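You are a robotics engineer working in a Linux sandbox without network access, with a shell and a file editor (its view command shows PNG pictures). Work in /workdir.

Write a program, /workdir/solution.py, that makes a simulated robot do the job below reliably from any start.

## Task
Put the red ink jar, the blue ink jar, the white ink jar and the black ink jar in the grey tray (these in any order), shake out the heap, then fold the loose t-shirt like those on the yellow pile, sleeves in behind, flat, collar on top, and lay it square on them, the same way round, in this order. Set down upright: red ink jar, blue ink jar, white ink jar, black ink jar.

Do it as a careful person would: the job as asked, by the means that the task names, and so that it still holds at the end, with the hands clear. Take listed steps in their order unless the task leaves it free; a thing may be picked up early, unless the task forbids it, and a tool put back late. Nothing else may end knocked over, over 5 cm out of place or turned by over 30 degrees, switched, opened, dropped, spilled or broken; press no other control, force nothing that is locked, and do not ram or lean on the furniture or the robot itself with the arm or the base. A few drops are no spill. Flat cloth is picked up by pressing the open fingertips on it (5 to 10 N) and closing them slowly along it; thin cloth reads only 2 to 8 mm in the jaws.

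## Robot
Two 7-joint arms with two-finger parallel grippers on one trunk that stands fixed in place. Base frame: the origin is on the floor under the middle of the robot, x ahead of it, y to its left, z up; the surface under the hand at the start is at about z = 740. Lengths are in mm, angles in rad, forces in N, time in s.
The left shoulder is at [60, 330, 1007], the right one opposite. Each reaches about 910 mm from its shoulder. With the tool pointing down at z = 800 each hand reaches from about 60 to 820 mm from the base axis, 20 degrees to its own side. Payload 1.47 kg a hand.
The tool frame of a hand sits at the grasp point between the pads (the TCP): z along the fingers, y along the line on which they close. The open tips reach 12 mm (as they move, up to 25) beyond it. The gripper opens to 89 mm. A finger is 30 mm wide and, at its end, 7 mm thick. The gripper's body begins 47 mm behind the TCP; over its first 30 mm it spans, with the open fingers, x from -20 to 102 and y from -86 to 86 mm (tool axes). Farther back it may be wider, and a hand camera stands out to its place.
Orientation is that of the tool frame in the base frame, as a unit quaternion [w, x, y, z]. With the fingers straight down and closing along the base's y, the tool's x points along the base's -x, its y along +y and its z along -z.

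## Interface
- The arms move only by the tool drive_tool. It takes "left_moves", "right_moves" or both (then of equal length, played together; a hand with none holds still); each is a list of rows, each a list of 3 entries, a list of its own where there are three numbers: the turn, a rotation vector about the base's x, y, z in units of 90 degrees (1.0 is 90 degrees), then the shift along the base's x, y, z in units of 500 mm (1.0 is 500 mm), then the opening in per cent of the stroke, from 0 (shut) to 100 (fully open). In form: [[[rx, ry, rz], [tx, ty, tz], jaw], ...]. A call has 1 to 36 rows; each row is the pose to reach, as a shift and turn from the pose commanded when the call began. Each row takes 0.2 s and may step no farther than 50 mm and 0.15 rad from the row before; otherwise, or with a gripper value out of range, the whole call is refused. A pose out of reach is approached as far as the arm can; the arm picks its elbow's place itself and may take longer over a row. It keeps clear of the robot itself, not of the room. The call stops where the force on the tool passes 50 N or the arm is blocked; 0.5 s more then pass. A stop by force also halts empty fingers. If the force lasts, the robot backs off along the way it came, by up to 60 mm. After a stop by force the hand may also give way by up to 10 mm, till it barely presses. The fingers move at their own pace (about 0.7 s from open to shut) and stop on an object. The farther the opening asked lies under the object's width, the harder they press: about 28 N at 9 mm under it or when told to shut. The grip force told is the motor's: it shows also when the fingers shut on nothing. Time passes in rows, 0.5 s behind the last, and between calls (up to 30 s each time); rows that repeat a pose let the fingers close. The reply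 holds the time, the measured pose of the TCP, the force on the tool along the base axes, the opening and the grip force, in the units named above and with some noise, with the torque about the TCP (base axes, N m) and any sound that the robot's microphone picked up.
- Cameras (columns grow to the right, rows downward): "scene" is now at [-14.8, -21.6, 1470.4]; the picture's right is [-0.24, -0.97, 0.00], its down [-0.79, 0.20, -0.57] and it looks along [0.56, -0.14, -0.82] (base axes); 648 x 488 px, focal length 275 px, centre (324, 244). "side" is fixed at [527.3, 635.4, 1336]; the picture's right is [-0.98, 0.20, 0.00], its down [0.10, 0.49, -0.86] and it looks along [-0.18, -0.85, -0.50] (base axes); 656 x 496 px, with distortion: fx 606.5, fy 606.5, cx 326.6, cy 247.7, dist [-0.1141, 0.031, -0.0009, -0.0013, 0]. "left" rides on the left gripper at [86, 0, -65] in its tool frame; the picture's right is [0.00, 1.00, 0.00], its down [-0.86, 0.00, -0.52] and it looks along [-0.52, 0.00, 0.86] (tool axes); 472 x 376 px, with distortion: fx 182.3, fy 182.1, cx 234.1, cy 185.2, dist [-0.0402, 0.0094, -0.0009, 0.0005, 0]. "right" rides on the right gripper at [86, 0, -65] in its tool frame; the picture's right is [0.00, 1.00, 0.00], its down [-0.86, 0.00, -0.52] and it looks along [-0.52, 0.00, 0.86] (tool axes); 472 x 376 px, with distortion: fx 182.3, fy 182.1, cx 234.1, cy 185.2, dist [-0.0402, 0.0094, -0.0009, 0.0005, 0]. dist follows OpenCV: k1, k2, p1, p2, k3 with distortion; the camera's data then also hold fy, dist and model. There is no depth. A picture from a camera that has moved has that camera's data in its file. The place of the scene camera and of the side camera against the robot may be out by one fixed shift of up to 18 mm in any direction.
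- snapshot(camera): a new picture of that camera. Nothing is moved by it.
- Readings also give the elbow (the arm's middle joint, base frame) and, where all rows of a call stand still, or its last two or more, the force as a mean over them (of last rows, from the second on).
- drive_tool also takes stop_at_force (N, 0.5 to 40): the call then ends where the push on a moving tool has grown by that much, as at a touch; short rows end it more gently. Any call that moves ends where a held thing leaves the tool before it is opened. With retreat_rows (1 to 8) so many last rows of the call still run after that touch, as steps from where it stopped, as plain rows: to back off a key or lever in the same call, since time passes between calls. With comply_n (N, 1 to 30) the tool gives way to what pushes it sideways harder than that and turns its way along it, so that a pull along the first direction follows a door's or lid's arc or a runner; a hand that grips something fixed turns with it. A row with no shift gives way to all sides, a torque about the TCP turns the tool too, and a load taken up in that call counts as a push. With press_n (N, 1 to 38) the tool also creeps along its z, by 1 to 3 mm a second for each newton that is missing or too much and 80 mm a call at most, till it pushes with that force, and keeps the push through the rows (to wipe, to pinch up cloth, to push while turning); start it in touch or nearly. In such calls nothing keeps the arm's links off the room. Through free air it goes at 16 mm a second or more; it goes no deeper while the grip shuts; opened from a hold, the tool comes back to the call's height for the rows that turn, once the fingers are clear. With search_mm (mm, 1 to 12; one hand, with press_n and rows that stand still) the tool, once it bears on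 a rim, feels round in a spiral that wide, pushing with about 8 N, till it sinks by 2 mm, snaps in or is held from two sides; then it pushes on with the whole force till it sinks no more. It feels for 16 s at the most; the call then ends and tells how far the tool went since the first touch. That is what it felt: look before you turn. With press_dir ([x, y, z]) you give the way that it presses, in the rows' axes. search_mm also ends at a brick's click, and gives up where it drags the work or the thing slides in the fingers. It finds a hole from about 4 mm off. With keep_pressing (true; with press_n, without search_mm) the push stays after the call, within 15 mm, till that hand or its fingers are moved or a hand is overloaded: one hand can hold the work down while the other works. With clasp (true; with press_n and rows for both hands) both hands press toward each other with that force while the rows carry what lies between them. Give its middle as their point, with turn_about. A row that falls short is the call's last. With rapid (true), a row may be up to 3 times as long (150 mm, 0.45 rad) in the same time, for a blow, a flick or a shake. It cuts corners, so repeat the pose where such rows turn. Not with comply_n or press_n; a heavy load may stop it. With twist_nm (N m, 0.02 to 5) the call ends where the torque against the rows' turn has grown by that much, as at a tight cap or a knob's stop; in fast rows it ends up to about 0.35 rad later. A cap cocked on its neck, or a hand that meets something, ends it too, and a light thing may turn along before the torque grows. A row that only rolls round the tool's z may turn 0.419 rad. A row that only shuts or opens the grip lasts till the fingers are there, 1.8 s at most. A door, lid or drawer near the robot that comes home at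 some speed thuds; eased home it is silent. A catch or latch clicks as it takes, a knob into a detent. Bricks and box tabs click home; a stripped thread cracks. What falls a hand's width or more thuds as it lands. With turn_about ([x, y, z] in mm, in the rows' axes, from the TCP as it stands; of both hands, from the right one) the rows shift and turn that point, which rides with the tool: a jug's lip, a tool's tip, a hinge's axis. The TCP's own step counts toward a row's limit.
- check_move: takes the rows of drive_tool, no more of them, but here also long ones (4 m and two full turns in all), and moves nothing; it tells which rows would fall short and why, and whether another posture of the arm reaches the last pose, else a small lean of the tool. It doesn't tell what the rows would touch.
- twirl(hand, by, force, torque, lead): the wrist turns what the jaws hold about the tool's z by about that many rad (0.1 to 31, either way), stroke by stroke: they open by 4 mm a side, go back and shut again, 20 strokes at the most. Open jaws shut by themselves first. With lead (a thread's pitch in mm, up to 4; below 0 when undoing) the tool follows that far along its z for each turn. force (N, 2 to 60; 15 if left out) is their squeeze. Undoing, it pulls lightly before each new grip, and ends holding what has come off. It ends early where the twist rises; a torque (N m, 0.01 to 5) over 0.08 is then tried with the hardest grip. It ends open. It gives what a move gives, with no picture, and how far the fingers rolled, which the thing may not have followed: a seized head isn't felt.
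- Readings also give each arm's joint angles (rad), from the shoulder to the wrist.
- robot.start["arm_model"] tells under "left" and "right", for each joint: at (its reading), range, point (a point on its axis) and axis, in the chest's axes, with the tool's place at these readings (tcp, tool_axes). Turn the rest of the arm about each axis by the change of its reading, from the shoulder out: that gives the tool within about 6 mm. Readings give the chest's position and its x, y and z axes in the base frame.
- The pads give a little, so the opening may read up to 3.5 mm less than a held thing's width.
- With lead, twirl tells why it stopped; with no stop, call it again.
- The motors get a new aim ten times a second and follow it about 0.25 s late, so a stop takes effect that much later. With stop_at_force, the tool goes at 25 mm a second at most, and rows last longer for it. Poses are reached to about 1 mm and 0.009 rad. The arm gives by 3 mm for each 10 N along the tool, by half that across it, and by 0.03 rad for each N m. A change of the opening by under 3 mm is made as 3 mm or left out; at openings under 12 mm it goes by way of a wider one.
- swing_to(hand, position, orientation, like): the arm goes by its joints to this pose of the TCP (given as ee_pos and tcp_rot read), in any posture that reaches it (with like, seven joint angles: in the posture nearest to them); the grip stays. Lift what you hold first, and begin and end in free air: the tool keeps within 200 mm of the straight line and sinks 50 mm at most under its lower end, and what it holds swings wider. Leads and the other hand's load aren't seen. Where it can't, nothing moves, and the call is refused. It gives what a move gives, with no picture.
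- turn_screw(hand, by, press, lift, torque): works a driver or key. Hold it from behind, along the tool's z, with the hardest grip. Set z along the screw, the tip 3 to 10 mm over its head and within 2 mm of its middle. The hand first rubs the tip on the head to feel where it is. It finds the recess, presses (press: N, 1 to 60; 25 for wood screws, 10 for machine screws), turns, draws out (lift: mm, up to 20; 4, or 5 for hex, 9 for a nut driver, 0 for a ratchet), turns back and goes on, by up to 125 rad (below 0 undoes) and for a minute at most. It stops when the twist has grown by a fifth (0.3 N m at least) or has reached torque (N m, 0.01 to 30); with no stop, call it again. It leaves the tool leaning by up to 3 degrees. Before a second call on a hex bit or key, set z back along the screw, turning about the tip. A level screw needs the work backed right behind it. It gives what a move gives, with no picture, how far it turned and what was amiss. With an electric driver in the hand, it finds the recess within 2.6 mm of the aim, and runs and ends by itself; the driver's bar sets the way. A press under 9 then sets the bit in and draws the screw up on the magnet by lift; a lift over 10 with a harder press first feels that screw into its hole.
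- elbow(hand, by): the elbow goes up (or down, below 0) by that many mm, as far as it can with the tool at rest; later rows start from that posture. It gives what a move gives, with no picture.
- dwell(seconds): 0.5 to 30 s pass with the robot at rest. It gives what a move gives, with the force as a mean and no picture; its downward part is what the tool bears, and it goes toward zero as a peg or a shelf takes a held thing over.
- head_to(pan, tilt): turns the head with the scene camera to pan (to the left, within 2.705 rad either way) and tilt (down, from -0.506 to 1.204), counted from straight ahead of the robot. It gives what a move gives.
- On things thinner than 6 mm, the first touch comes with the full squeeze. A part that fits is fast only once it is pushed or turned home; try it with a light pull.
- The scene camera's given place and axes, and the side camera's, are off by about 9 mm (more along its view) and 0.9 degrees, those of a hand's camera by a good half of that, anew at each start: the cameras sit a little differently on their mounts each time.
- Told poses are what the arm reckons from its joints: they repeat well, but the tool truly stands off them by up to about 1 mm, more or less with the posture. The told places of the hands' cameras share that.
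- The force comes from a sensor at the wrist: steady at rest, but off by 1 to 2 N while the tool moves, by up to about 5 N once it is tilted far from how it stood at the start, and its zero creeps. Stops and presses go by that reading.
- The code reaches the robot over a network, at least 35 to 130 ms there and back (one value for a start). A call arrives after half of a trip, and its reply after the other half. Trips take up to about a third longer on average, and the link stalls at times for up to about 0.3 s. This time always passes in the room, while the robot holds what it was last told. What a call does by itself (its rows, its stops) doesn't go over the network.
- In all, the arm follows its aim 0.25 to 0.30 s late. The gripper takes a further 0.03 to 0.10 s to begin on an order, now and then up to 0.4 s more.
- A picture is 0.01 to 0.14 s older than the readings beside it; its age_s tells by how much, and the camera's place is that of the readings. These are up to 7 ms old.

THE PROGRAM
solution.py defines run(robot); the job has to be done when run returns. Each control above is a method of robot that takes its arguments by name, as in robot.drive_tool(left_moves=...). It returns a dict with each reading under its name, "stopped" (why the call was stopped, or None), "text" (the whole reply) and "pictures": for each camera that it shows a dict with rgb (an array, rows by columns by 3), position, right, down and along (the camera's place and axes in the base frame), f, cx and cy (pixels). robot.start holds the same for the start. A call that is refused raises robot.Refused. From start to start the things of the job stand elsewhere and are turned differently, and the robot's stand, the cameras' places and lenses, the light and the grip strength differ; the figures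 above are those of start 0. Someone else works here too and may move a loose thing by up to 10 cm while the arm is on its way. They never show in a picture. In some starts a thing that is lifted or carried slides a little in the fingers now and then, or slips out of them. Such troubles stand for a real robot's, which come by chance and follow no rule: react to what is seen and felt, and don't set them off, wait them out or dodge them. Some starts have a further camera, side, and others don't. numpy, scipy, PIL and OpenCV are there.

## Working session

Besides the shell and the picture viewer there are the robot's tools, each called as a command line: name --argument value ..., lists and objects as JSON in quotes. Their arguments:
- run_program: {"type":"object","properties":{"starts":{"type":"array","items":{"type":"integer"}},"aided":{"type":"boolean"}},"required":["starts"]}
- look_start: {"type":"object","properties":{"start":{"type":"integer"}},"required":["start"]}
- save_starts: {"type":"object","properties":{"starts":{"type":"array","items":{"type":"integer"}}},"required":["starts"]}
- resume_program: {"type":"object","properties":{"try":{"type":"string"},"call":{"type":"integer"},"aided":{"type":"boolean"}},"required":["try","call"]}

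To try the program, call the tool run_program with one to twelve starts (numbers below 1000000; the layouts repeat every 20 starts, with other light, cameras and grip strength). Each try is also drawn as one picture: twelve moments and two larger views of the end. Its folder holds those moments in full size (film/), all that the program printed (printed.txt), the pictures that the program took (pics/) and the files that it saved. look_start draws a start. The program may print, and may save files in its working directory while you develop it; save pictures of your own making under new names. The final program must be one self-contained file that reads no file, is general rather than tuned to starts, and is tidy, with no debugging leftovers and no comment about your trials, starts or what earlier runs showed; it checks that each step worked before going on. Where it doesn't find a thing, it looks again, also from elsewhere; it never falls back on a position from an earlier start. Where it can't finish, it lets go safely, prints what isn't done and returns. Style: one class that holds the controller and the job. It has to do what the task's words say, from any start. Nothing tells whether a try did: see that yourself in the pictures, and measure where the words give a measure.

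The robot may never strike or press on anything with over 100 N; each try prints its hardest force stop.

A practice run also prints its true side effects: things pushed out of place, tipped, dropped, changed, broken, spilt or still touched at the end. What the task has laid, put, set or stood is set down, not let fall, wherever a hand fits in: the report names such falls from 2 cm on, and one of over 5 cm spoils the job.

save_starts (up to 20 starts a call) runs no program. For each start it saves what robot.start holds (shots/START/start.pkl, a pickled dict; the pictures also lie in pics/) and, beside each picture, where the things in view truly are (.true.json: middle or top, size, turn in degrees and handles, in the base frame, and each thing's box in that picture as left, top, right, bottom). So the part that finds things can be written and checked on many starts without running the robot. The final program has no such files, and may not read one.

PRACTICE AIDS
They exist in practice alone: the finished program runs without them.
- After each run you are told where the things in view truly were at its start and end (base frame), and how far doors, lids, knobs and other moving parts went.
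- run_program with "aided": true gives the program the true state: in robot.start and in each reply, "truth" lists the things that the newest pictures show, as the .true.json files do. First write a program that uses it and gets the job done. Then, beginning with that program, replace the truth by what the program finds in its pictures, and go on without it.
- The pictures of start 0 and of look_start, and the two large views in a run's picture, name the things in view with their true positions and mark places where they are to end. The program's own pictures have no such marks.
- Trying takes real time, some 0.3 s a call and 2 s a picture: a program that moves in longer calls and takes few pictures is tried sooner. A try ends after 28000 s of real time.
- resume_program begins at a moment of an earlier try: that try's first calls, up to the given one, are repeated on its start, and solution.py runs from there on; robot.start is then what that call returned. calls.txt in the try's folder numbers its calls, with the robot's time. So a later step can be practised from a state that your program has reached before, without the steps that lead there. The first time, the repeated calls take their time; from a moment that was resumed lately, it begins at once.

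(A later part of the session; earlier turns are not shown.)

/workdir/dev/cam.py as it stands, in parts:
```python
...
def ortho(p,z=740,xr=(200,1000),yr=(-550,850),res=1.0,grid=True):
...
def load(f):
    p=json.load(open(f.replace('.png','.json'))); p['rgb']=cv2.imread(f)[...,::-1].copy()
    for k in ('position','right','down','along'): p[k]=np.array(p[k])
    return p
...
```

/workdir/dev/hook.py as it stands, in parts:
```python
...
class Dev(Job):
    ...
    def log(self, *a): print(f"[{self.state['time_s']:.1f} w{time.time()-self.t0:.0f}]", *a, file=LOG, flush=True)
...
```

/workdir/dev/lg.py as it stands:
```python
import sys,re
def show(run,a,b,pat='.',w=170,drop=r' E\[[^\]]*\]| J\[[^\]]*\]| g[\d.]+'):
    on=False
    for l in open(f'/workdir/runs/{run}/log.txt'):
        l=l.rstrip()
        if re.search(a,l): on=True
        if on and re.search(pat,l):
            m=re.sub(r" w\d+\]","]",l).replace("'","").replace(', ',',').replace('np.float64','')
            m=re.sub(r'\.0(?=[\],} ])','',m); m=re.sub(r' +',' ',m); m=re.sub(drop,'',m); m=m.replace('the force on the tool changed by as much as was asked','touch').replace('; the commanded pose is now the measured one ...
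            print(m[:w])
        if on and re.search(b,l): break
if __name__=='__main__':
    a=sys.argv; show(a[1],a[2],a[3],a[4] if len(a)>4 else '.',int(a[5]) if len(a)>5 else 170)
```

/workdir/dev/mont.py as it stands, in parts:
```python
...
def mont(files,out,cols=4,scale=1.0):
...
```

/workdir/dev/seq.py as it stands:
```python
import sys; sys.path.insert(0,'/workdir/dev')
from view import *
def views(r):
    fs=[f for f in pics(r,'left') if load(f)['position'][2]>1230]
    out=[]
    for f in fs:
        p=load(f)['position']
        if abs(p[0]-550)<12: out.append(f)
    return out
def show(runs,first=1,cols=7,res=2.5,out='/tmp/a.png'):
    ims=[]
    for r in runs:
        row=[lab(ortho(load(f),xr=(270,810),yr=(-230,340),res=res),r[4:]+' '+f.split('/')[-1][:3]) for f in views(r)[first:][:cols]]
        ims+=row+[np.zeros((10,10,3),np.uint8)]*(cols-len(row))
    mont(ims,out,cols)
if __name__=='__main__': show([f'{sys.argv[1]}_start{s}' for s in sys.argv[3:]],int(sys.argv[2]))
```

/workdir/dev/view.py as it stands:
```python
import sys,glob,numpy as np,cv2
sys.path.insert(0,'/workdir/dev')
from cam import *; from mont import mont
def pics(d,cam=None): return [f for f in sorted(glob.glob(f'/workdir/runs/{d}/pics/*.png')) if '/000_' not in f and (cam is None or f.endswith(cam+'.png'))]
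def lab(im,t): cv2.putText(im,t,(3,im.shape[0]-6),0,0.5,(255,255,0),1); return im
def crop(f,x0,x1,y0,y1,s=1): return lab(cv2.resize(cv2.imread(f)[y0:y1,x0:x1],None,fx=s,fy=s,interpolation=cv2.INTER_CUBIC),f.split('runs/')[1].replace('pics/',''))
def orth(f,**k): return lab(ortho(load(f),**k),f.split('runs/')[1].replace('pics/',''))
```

```bash
cd /workdir; python - <<'E'
import sys,re; sys.path.insert(0,'dev')
from view import *
ims=[]
S=(0,1,5,8,16,4,6,13)
for s in S:
    r=f'012_start{s}'; f=pics(r,'left')[-1]; ims.append(lab(ortho(load(f),z=795,xr=(350,660),yr=(270,580),res=.8),str(s)))
for s in S:
    r=f'012_start{s}'; im=cv2.imread(pics(r,'right')[-1]); ims.append(cv2.resize(im[60:260,110:360],None,fx=1.55,fy=1.55,interpolation=cv2.INTER_CUBIC))
ims=ims[:4]+ims[8:12]+ims[4:8]+ims[12:]
mont(ims,'/tmp/a.png',4)
for s in (0,1,2,3,5,8,16,4,6,13):
    t=open(f'runs/012_start{s}/log.txt').read()
    out=[]
    for key in ('flat','side -1','side 1','half','laid'):
        m=re.search(r'\] '+key+r" .*?'size': \[([^\]]*)\]",t); out.append(key+' '+(m.group(1).replace('.0','').replace(' ','') if m else '-'))
    print(s,' | '.join(out), re.findall(r'misfit (.*)',t))
E
```

```text
0 flat - | side -1 - | side 1 - | half - | laid 189,229,21 ['3 170 222', '5 177 221']
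1 flat - | side -1 - | side 1 - | half - | laid 189,229,21 ['5 178 212', '6 192 211']
2 flat - | side -1 - | side 1 - | half - | laid - []
3 flat - | side -1 - | side 1 - | half - | laid - []
5 flat - | side -1 - | side 1 - | half - | laid 189,229,21 ['5 178 212', '4 178 212']
8 flat - | side -1 - | side 1 - | half - | laid 189,229,21 ['3 175 217', '6 183 217']
16 flat - | side -1 - | side 1 - | half - | laid 189,229,21 ['4 184 209', '7 196 216']
4 flat - | side -1 - | side 1 - | half - | laid 189,229,21 ['4 177 219', '3 177 224']
6 flat - | side -1 - | side 1 - | half - | laid 189,229,21 ['6 176 218', '10 174 222']
13 flat - | side -1 - | side 1 - | half - | laid 189,229,21 ['5 166 209', '7 171 208']
```

View /tmp/a.png

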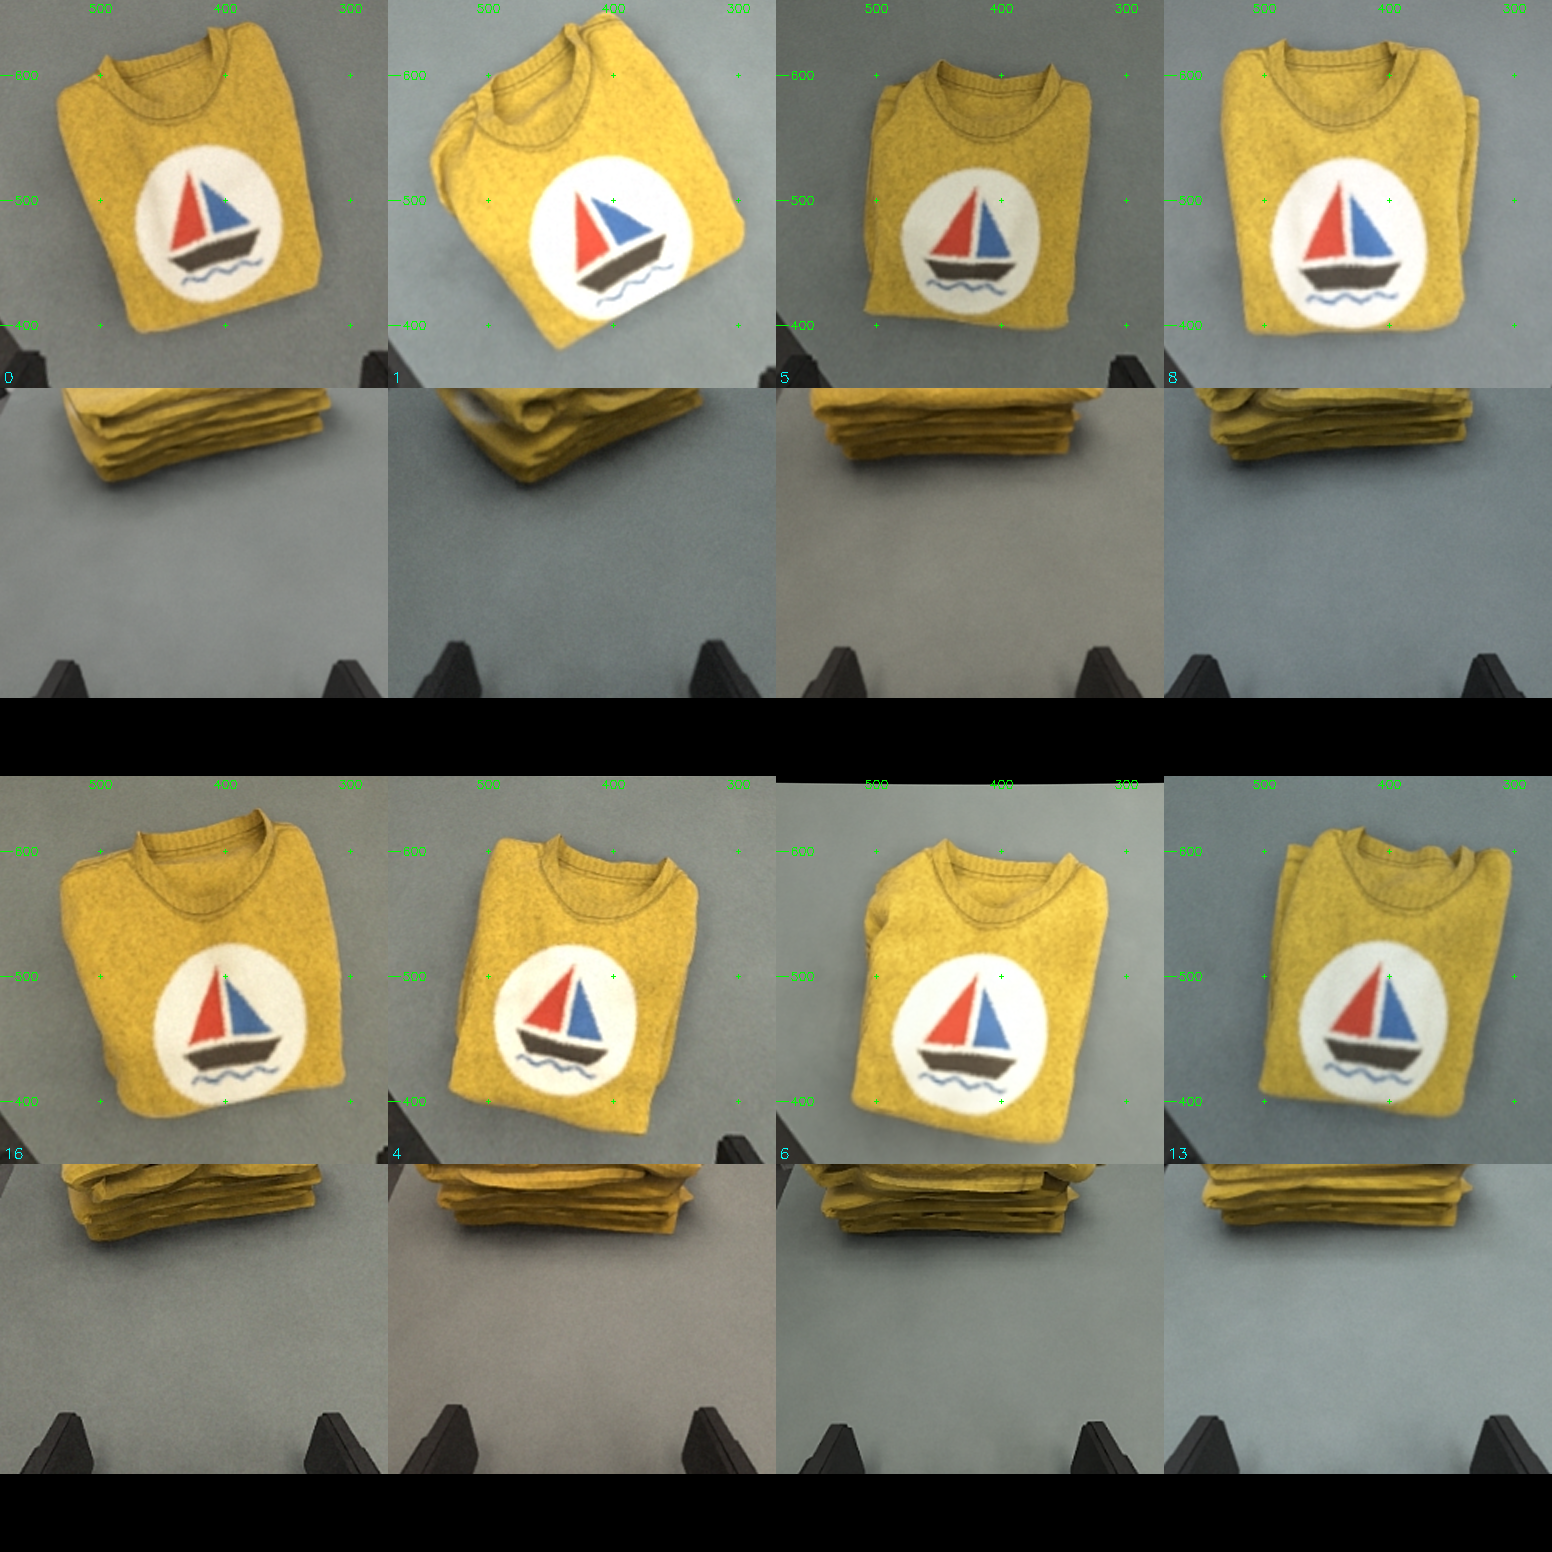

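```bash
cd /workdir; python - <<'E'
import sys,re; sys.path.insert(0,'dev')
from view import *
ims=[]
S=(0,1,5,8,16,4,6,13)
for s in S:
    r=f'012_start{s}'; im=cv2.imread(pics(r,'right')[-1]); ims.append(lab(cv2.resize(im[20:125,120:320],None,fx=2,fy=2,interpolation=cv2.INTER_CUBIC),str(s)))
mont(ims,'/tmp/a.png',4)
E
python dev/lg.py 012_start0 '] lane' '] laid' '\] (flat|side|half|laid|pile|lane)|ends|strip|facing' 520;  grep '] pile' runs/012_start0/log.txt | cut -c1-600
```

```text
[224.1] lane 51.204658432187216
[233] stretch_by_ends<spread_by_ends ok | L [520,161,1044,180,0,0] F[-0.1,-0.4,-0.5] o4.3 | R [520,-59,1045,180,0,0] F[0,-0.5,-0.1] o3.6
[237.7] stretch_by_ends<spread_by_ends SHORT | L [520,252,1044,180,0,0] F[0.1,-2.3,-0.3] o4.3 want [520,321,1044,180,0,0] | R [520,-149,1044,180,0,0] F[-0.3,1.6,-0.4] o4 want [520,-219,1044,180,0,0] stopped in row 20 (right hand): touch; the commanded pose now
[237.7] facing 1 196
[241.7] spread_by_ends<shake_out ok | L [390,228,775,180,0,0] F[0.5,-0.5,0.7] o4.3 | R [390,-125,774,180,0,0] F[0.2,-0.5,0.1] o3.6
[243.1] let_go<spread_by_ends ok | L [390,242,840,180,0,0] F[0.1,-0.2,-0.2] o30.2 | R [390,-140,840,180,0,0] F[0.4,-0.5,0.4] o29.5
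[276.1] flat {half: 161.3,origin: [743.5,49.8],along: [-1,0.003],length: 425.9} {centre: [526,48,744],corners: [[373,222,752],[392,-152,748],[750,-110,747],[742,204,752]],top_z: 766,own_corners: [[748,197,750],[750,-110,747],[428,-125,741],[432,234,747]],lies_open: 0.94,neck: [327,43,742]}
[276.1] ends 211 315 161.0
[303.5] side -1 True [86,84,80,79,76,74,73,73,74] {half: 161.3,origin: [750.7,47.4],along: [-1,0.011],length: 425.9} {centre: [527,82,746],corners: [[315,-8,742],[751,-40,753],[744,202,752],[382,230,750]],top_z: 773,own_corners: [[750,195,750],[741,2,765],[432,64,759],[434,234,747]],lies_open: 0.7,neck: [328,43,742]}
[303.5] ends 203 315 158.0
[332.3] strip [-82,-80,-79,-78,-76,-75,-74] [83,85,83,81,79,78,82]
[332.3] side 1 True [81,82,83,81,79,77,75,78,80] {half: 79.5,spread: 15,origin: [751.1,49.1],along: [-1,0.012],length: 426.7} {centre: [527,51,748],corners: [[343,133,747],[328,-23,745],[753,-35,753],[752,132,745]],top_z: 778,own_corners: [[752,90,756],[742,6,765],[434,60,759],[438,32,756]],lies_open: 0.46,neck: [329,46,742]}
[357.7] half {area: 34642.1,centre: [693.3,51.7],ahead: [1,-0.03],width: 169.8,length: 221.7} {centre: [683,53,755],corners: [[582,136,755],[584,-29,761],[800,-22,744],[797,117,751]],top_z: 778,own_corners: [[762,83,748],[757,10,749],[700,65,752],[692,35,761]],lies_open: 0.27,neck: [800,40,755]}
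[383.8] laid True {area: 36981,centre: [513.8,424.8],ahead: [0.96,0.279],width: 176.6,length: 220.8} 0.40747796042590495 {centre: [508,423,796],corners: [[387,474,790],[444,319,783],[642,375,793],[585,538,791]],top_z: 824,own_corners: [[579,474,785],[577,415,791],[531,456,809],[525,416,806]],lies_open: 0.27,neck: [621,452,780]} {centre: [518,436,750],size: [189,229,21],yaw: -78,tilt: 0,foot_top_z: [738,762]}
[224.1 w362] pile True [-2.54  1.77 -5.96  0.59 -0.32  0.17] {'area': 35280.0, 'centre': [507.9, 425.3], 'ahead': [0.961, 0.276], 'width': 176.6, 'length': 210.6, 'top': 779.9} {'centre': [518.0, 437.0, 750.0], 'size': [189.0, 229.0, 21.0], 'yaw': -77.0, 'tilt': 0, 'foot_top_z': [738.0, 762.0]}
```

View /tmp/a.png

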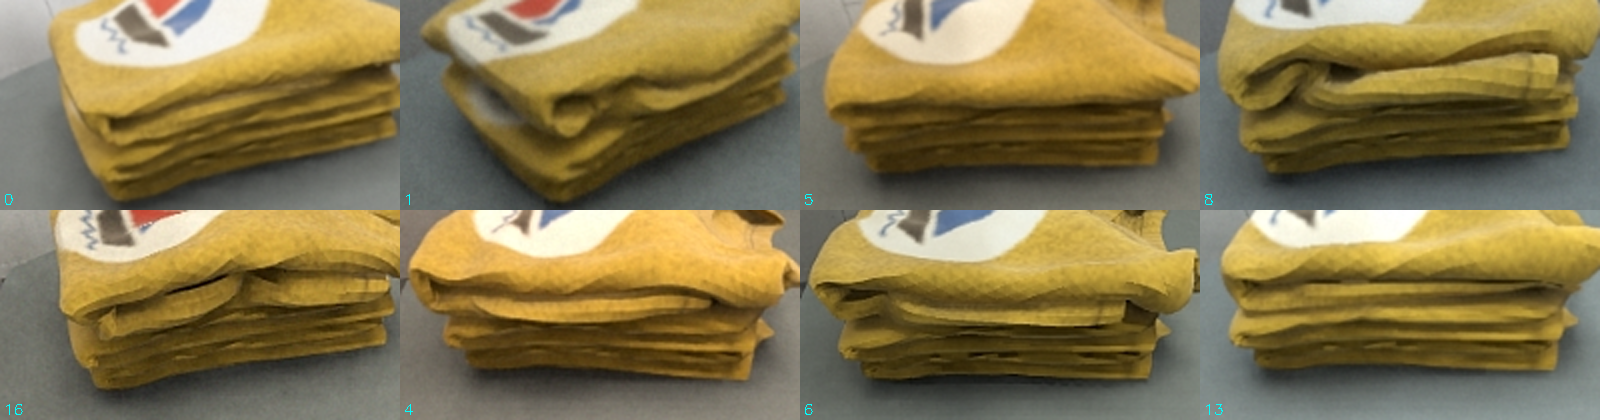

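```bash
cd /workdir; cat > dev/tab.py <<'E'
import sys,re,ast,glob,numpy as np
def tab(run,S):
  for s in S:
    t=open(f'/workdir/runs/{run}_start{s}/log.txt').read()
    out=[]
    for key in ('flat','side -1','side 1','half','laid'):
        m=re.findall(r'\] '+key+r" .*?(\{'centre': \[[^\]]*\], 'corners.*?\})",t)
        if m: d=ast.literal_eval(m[-1]); b=780 if key=='laid' else 740; out.append(f"{key[-4:]} {d['centre'][2]-b:.0f}/{d['top_z']-b:.0f}")
    line=f"{s:3} "+' '.join(out)
    m=re.findall(r"\] laid .*?(\{'centre': \[[^\]]*\], 'corners.*?\})",t)
    if m:
        d=ast.literal_eval(m[-1]); p=ast.literal_eval(re.findall(r"\] pile .*?(\{'area.*?\})",t)[-1]); a=np.array(p['ahead']); R=np.array([a,[-a[1],a[0]]])
        c=(np.array(d['corners'])[:,:2]-p['centre'])@R.T; n=(np.array(d['neck'][:2])-p['centre'])@R.T
        line+=f" | along {c[:,0].min():.0f}..{c[:,0].max():.0f} across {c[:,1].min():.0f}..{c[:,1].max():.0f} neck {n.round().tolist()} pile {p['width']:.0f}x{p['length']:.0f}"
    print(line,[x.replace(' ','/') for x in re.findall(r'misfit (.*)',t)])
if __name__=='__main__': tab(sys.argv[1],sys.argv[2:] or sorted(int(f.split('start')[1]) for f in glob.glob(f'/workdir/runs/{sys.argv[1]}_start*')))
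E
python dev/tab.py 012; python dev/lg.py 012_start2 '] side 1' 'Trace' 'pinch|fold_in' 200; python dev/lg.py 012_start9 '] flat' '] side' 'pinch|SHORT' 220 | head -5;  python dev/lg.py 012_start10 '] lane' 'set_down' '.' 200 | grep -v swing | head
```

```text
  0 flat 4/26 e -1 6/33 de 1 8/38 half 15/38 laid 16/44 | along -103..115 across -85..87 neck [116.0, -6.0] pile 177x211 ['3/170/222', '5/177/221']
  1 flat 6/44 e -1 6/37 de 1 9/37 half 16/45 laid 18/45 | along -102..98 across -88..84 neck [108.0, -10.0] pile 178x212 ['5/178/212', '6/192/211']
  2 flat 5/30 e -1 6/33 de 1 8/38 []
  3 flat 5/34 e -1 6/34 de 1 6/34 []
  4 flat 5/31 e -1 6/27 de 1 8/41 half 15/39 laid 16/39 | along -111..110 across -79..83 neck [106.0, -17.0] pile 176x211 ['4/177/219', '3/177/224']
  5 flat 4/30 e -1 6/36 de 1 8/46 half 16/52 laid 18/44 | along -102..106 across -90..83 neck [106.0, -14.0] pile 175x210 ['5/178/212', '4/178/212']
  6 flat 5/32 e -1 6/32 de 1 8/50 half 16/47 laid 17/45 | along -101..103 across -87..89 neck [109.0, -15.0] pile 177x211 ['6/176/218', '10/174/222']
  8 flat 5/32 e -1 6/32 de 1 9/51 half 16/45 laid 17/41 | along -104..97 across -81..89 neck [111.0, 2.0] pile 177x212 ['3/175/217', '6/183/217']
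  9 flat 5/36 e -1 5/36 []
 10  []
 13 flat 5/32 e -1 6/38 de 1 8/42 half 17/49 laid 17/43 | along -94..106 across -88..83 neck [103.0, -16.0] pile 178x212 ['5/166/209', '7/171/208']
 16 flat 5/31 e -1 7/33 de 1 9/35 half 17/50 laid 18/42 | along -101..105 across -89..83 neck [115.0, -10.0] pile 177x212 ['4/184/209', '7/196/216']
[322.2] pinch<fold_in_half ok | L [335,112,782,272,0,0] F[0.1,-0.1,0] o43.7 | R [328,-14,778,92,0,0] F[0.6,-0.2,0.1] o44.3
[324.6] pinch<fold_in_half ok | L [358,113,769,272,0,0] F[0.4,0,2] o0 | R [352,-13,769,92,0,0] F[-0.2,0.9,5.7] o4
[326.1] let_go<pinch ok | L [357,113,833,272,0,0] F[0,-0.3,0.3] o30.1 | R [350,-14,830,92,0,0] F[0,-0.4,0] o30.1
[337.9] pinch<fold_in_half ok | L [342,116,778,271,0,0] F[0,-0.2,0] o43.7 | R [342,-12,778,91,0,0] F[-0.1,0.1,-0.1] o43.7
[340.3] pinch<fold_in_half ok | L [366,116,768,272,0,0] F[0.7,0.1,5.9] o0 | R [366,-10,769,91,0,0] F[-1.7,0.1,6.2] o3.1
[342.5] let_go<pinch ok | L [364,118,830,272,0,0] F[0.4,-0.1,0.1] o30.1 | R [364,-11,831,91,0,0] F[0,-0.1,0.1] o30.4
[354.2] pinch<fold_in_half ok | L [346,120,778,271,0,0] F[0.3,0.3,-0.1] o43.7 | R [345,-9,778,91,0,0] F[0.2,0,-0.2] o44.3
[356.8] pinch<fold_in_half ok | L [370,119,768,271,0,0] F[0.7,-0.1,5] o0 | R [369,-7,769,91,0,0] F[0.3,-0.6,7.1] o2.8
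[358.4] let_go<pinch ok | L [369,120,831,271,0,0] F[0.2,0.1,0] o30.1 | R [366,-8,830,91,0,0] F[0.2,0.1,0.2] o29.4
[300.8] pinch<fold_side ok | R [431,-186,778,181,0,0] F[0.4,-0.1,0.9] o36
[302.6] pinch<fold_side ok | R [433,-168,768,181,0,0] F[-0.3,-1.7,9.8] o3.2
[306.2] pinch<fold_side SHORT | L [727,-148,802,181,46,1] F[0.2,-0.1,-0.2] o35.6 want [727,-148,780,181,46,1] time_s: 306.2 left_ee_pos: [726.7,-148,802.4] left_tcp_rot: [-0.005,0.921,0.007,0.39] left_ft_force: [0.2,-0.1
[307.8] let_go<pinch ok | L [727,-147,868,181,46,1] F[0.3,0,0.2] o30
[320.8] pinch<fold_side ok | R [436,-178,778,180,0,0] F[0.4,0.2,0.5] o36
[235] lane 53.34047207294403
[238] hem None {area: 27031.5,centre: [540.3,90.1]} {centre: [539,93,772],corners: [[438,144,744],[587,-24,748],[638,49,742],[468,193,744]],top_z: 851,own_corners: [[460,89,741],[532,97,741],[588,-5,7
[239.7] pinch<take_edge ok | L [476,174,780,211,0,0] F[-0.2,0,-0.4] o45.2 | R [581,-4,778,211,0,0] F[-0.3,-0.3,-1.2] o45.2
[242] pinch<take_edge ok | L [490,154,770,211,0,0] F[-0.5,-0.5,4.5] o7.2 | R [571,15,768,211,0,0] F[0.2,0.4,1.5] o3.2
[243.8] stretch_by_ends<spread_by_ends ok | L [520,163,1045,180,0,0] F[-0.1,0,0] o6.5 | R [519,-57,1046,180,0,0] F[0.5,0.1,0.1] o3.2
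[248.5] stretch_by_ends<spread_by_ends SHORT | L [520,259,1044,180,0,0] F[-0.4,-0.2,-0.2] o0 want [520,323,1045,180,0,0] | R [520,-152,1045,180,0,0] F[0.1,0.2,-0.6] o2.9 want [520,-217,1045,180,0,0] s
[255] set_down<stretch_by_ends ok | R [540,84,792,180,0,0] F[0,0.1,2.2] o2.9
```

```bash
cd /workdir; python - <<'E'
import sys,re; sys.path.insert(0,'dev')
from view import *
import seq
ims=[]
for s,i in ((0,2),(5,2),(4,3),(13,3),(8,4),(3,2)):
    r=f'012_start{s}'; v=seq.views(r)
    ims.append(lab(ortho(load(v[i]),xr=(300,540),yr=(-190,330),res=.68),str(s)))
mont(ims,'/tmp/a.png',2)
E
ls runs/012_start0/film | head -20
```

```text
00_0s.png
01_23s.png
02_47s.png
03_68s.png
04_89s.png
05_114s.png
06_144s.png
07_183s.png
08_231s.png
09_265s.png
10_328s.png
11_396s.png
```

View /tmp/a.png

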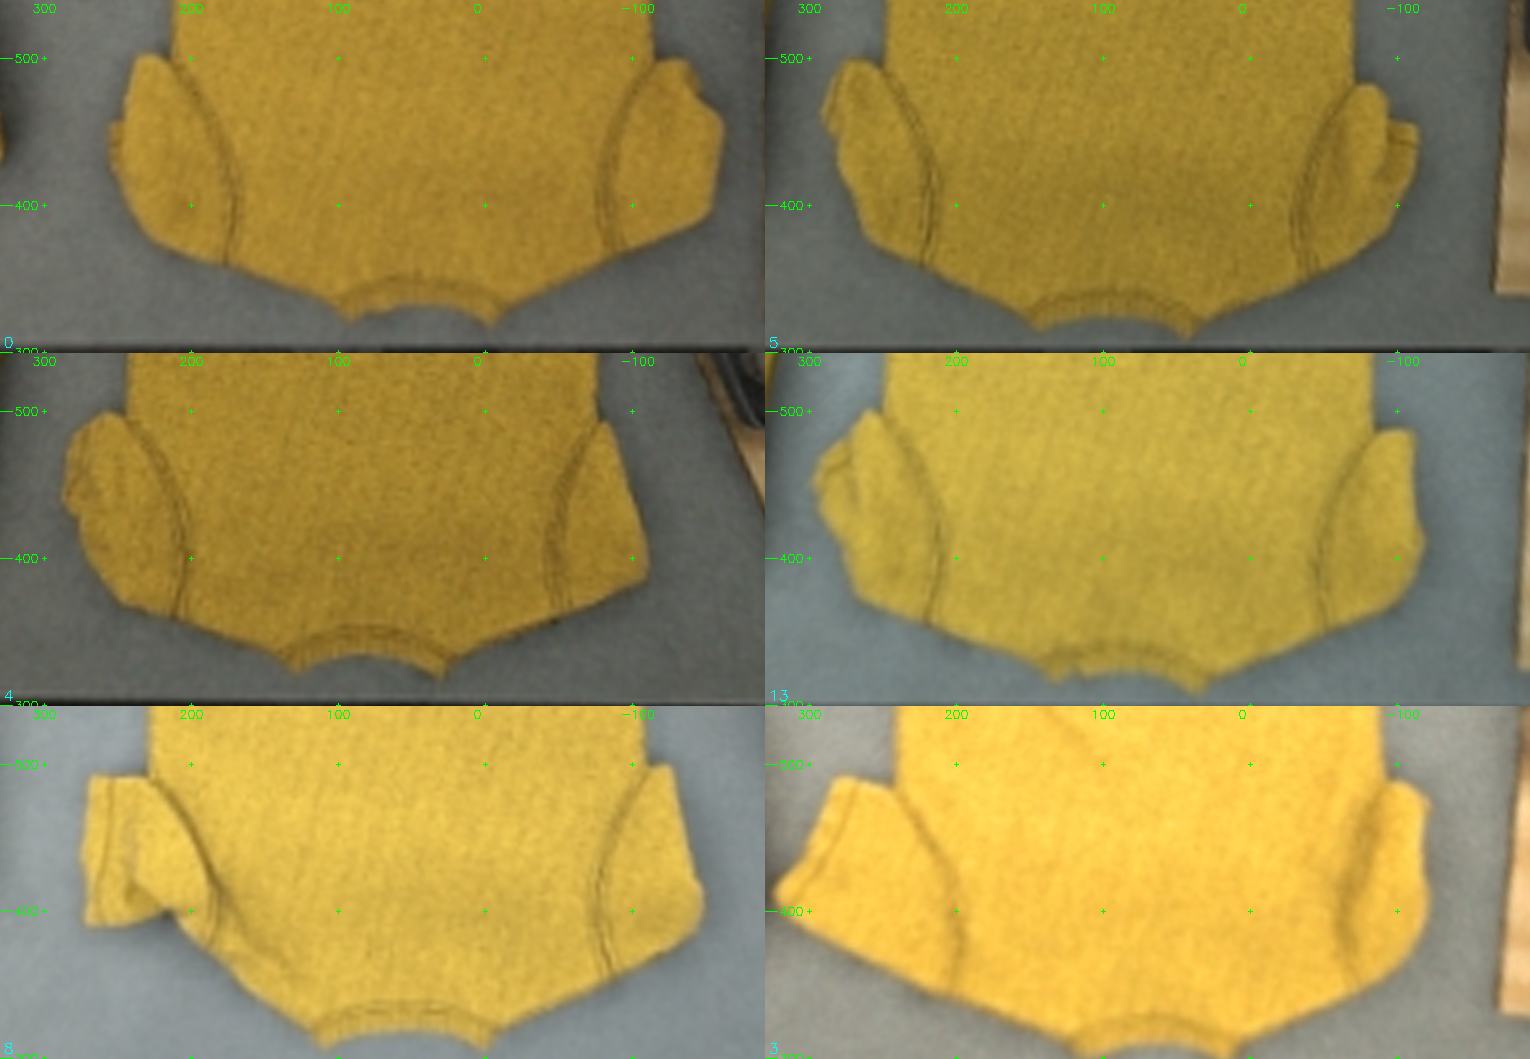

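```bash
cd /workdir; python - <<'E'
import sys,re; sys.path.insert(0,'dev')
from view import *
import seq
ims=[]
for s,i in ((2,4),(2,5),(2,6),(0,4),(4,5),(13,5),(6,5),(5,4)):
    r=f'012_start{s}'; v=seq.views(r)
    ims.append(lab(ortho(load(v[i]),z=752,xr=(300,520),yr=(-45,195),res=.62),str(s)))
mont(ims,'/tmp/a.png',4)
E
for s in 0 1 5 8 16 4 6 13; do python dev/lg.py 012_start$s '] side 1' '] half' 'pinch' 200 | tail -1; done
```

```text
[336.8] pinch<fold_in_half ok | L [364,117,769,270,0,0] F[0.5,-0.1,8.6] o3.2 | R [348,-9,769,90,0,0] F[-1.6,-0.5,6.2] o2.2
[338.6] pinch<fold_in_half ok | L [359,124,768,269,0,0] F[-1.4,-0.6,5.4] o1.9 | R [345,-2,768,89,0,0] F[-1.3,1,7.7] o3.1
[296.2] pinch<fold_in_half ok | L [354,148,768,269,0,0] F[1,0.2,7.2] o3.2 | R [351,24,768,89,0,0] F[0,0.2,7.3] o4.5
[379] pinch<fold_in_half ok | L [358,126,768,269,0,0] F[1.6,0.3,5.7] o4.4 | R [343,1,769,90,0,0] F[-1.5,-0.5,7.9] o2
[326.6] pinch<fold_in_half ok | L [370,137,768,270,0,0] F[-1.8,-0.7,6.6] o2.4 | R [357,10,768,89,0,0] F[0.3,-0.1,4.9] o2.7
[342.6] pinch<fold_in_half ok | L [364,158,769,269,0,0] F[1.3,-0.2,7.6] o3.6 | R [349,33,768,89,0,0] F[-1.3,0.1,7.2] o2.3
[347.3] pinch<fold_in_half ok | L [356,154,768,272,0,0] F[1,-0.2,5.8] o1.9 | R [352,28,769,92,0,0] F[-1,-0.2,6.6] o2.4
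[371.5] pinch<fold_in_half ok | L [358,149,769,270,0,0] F[0.9,1.3,6.7] o2.7 | R [347,23,768,89,0,0] F[-0.2,-0.1,5.8] o2
```

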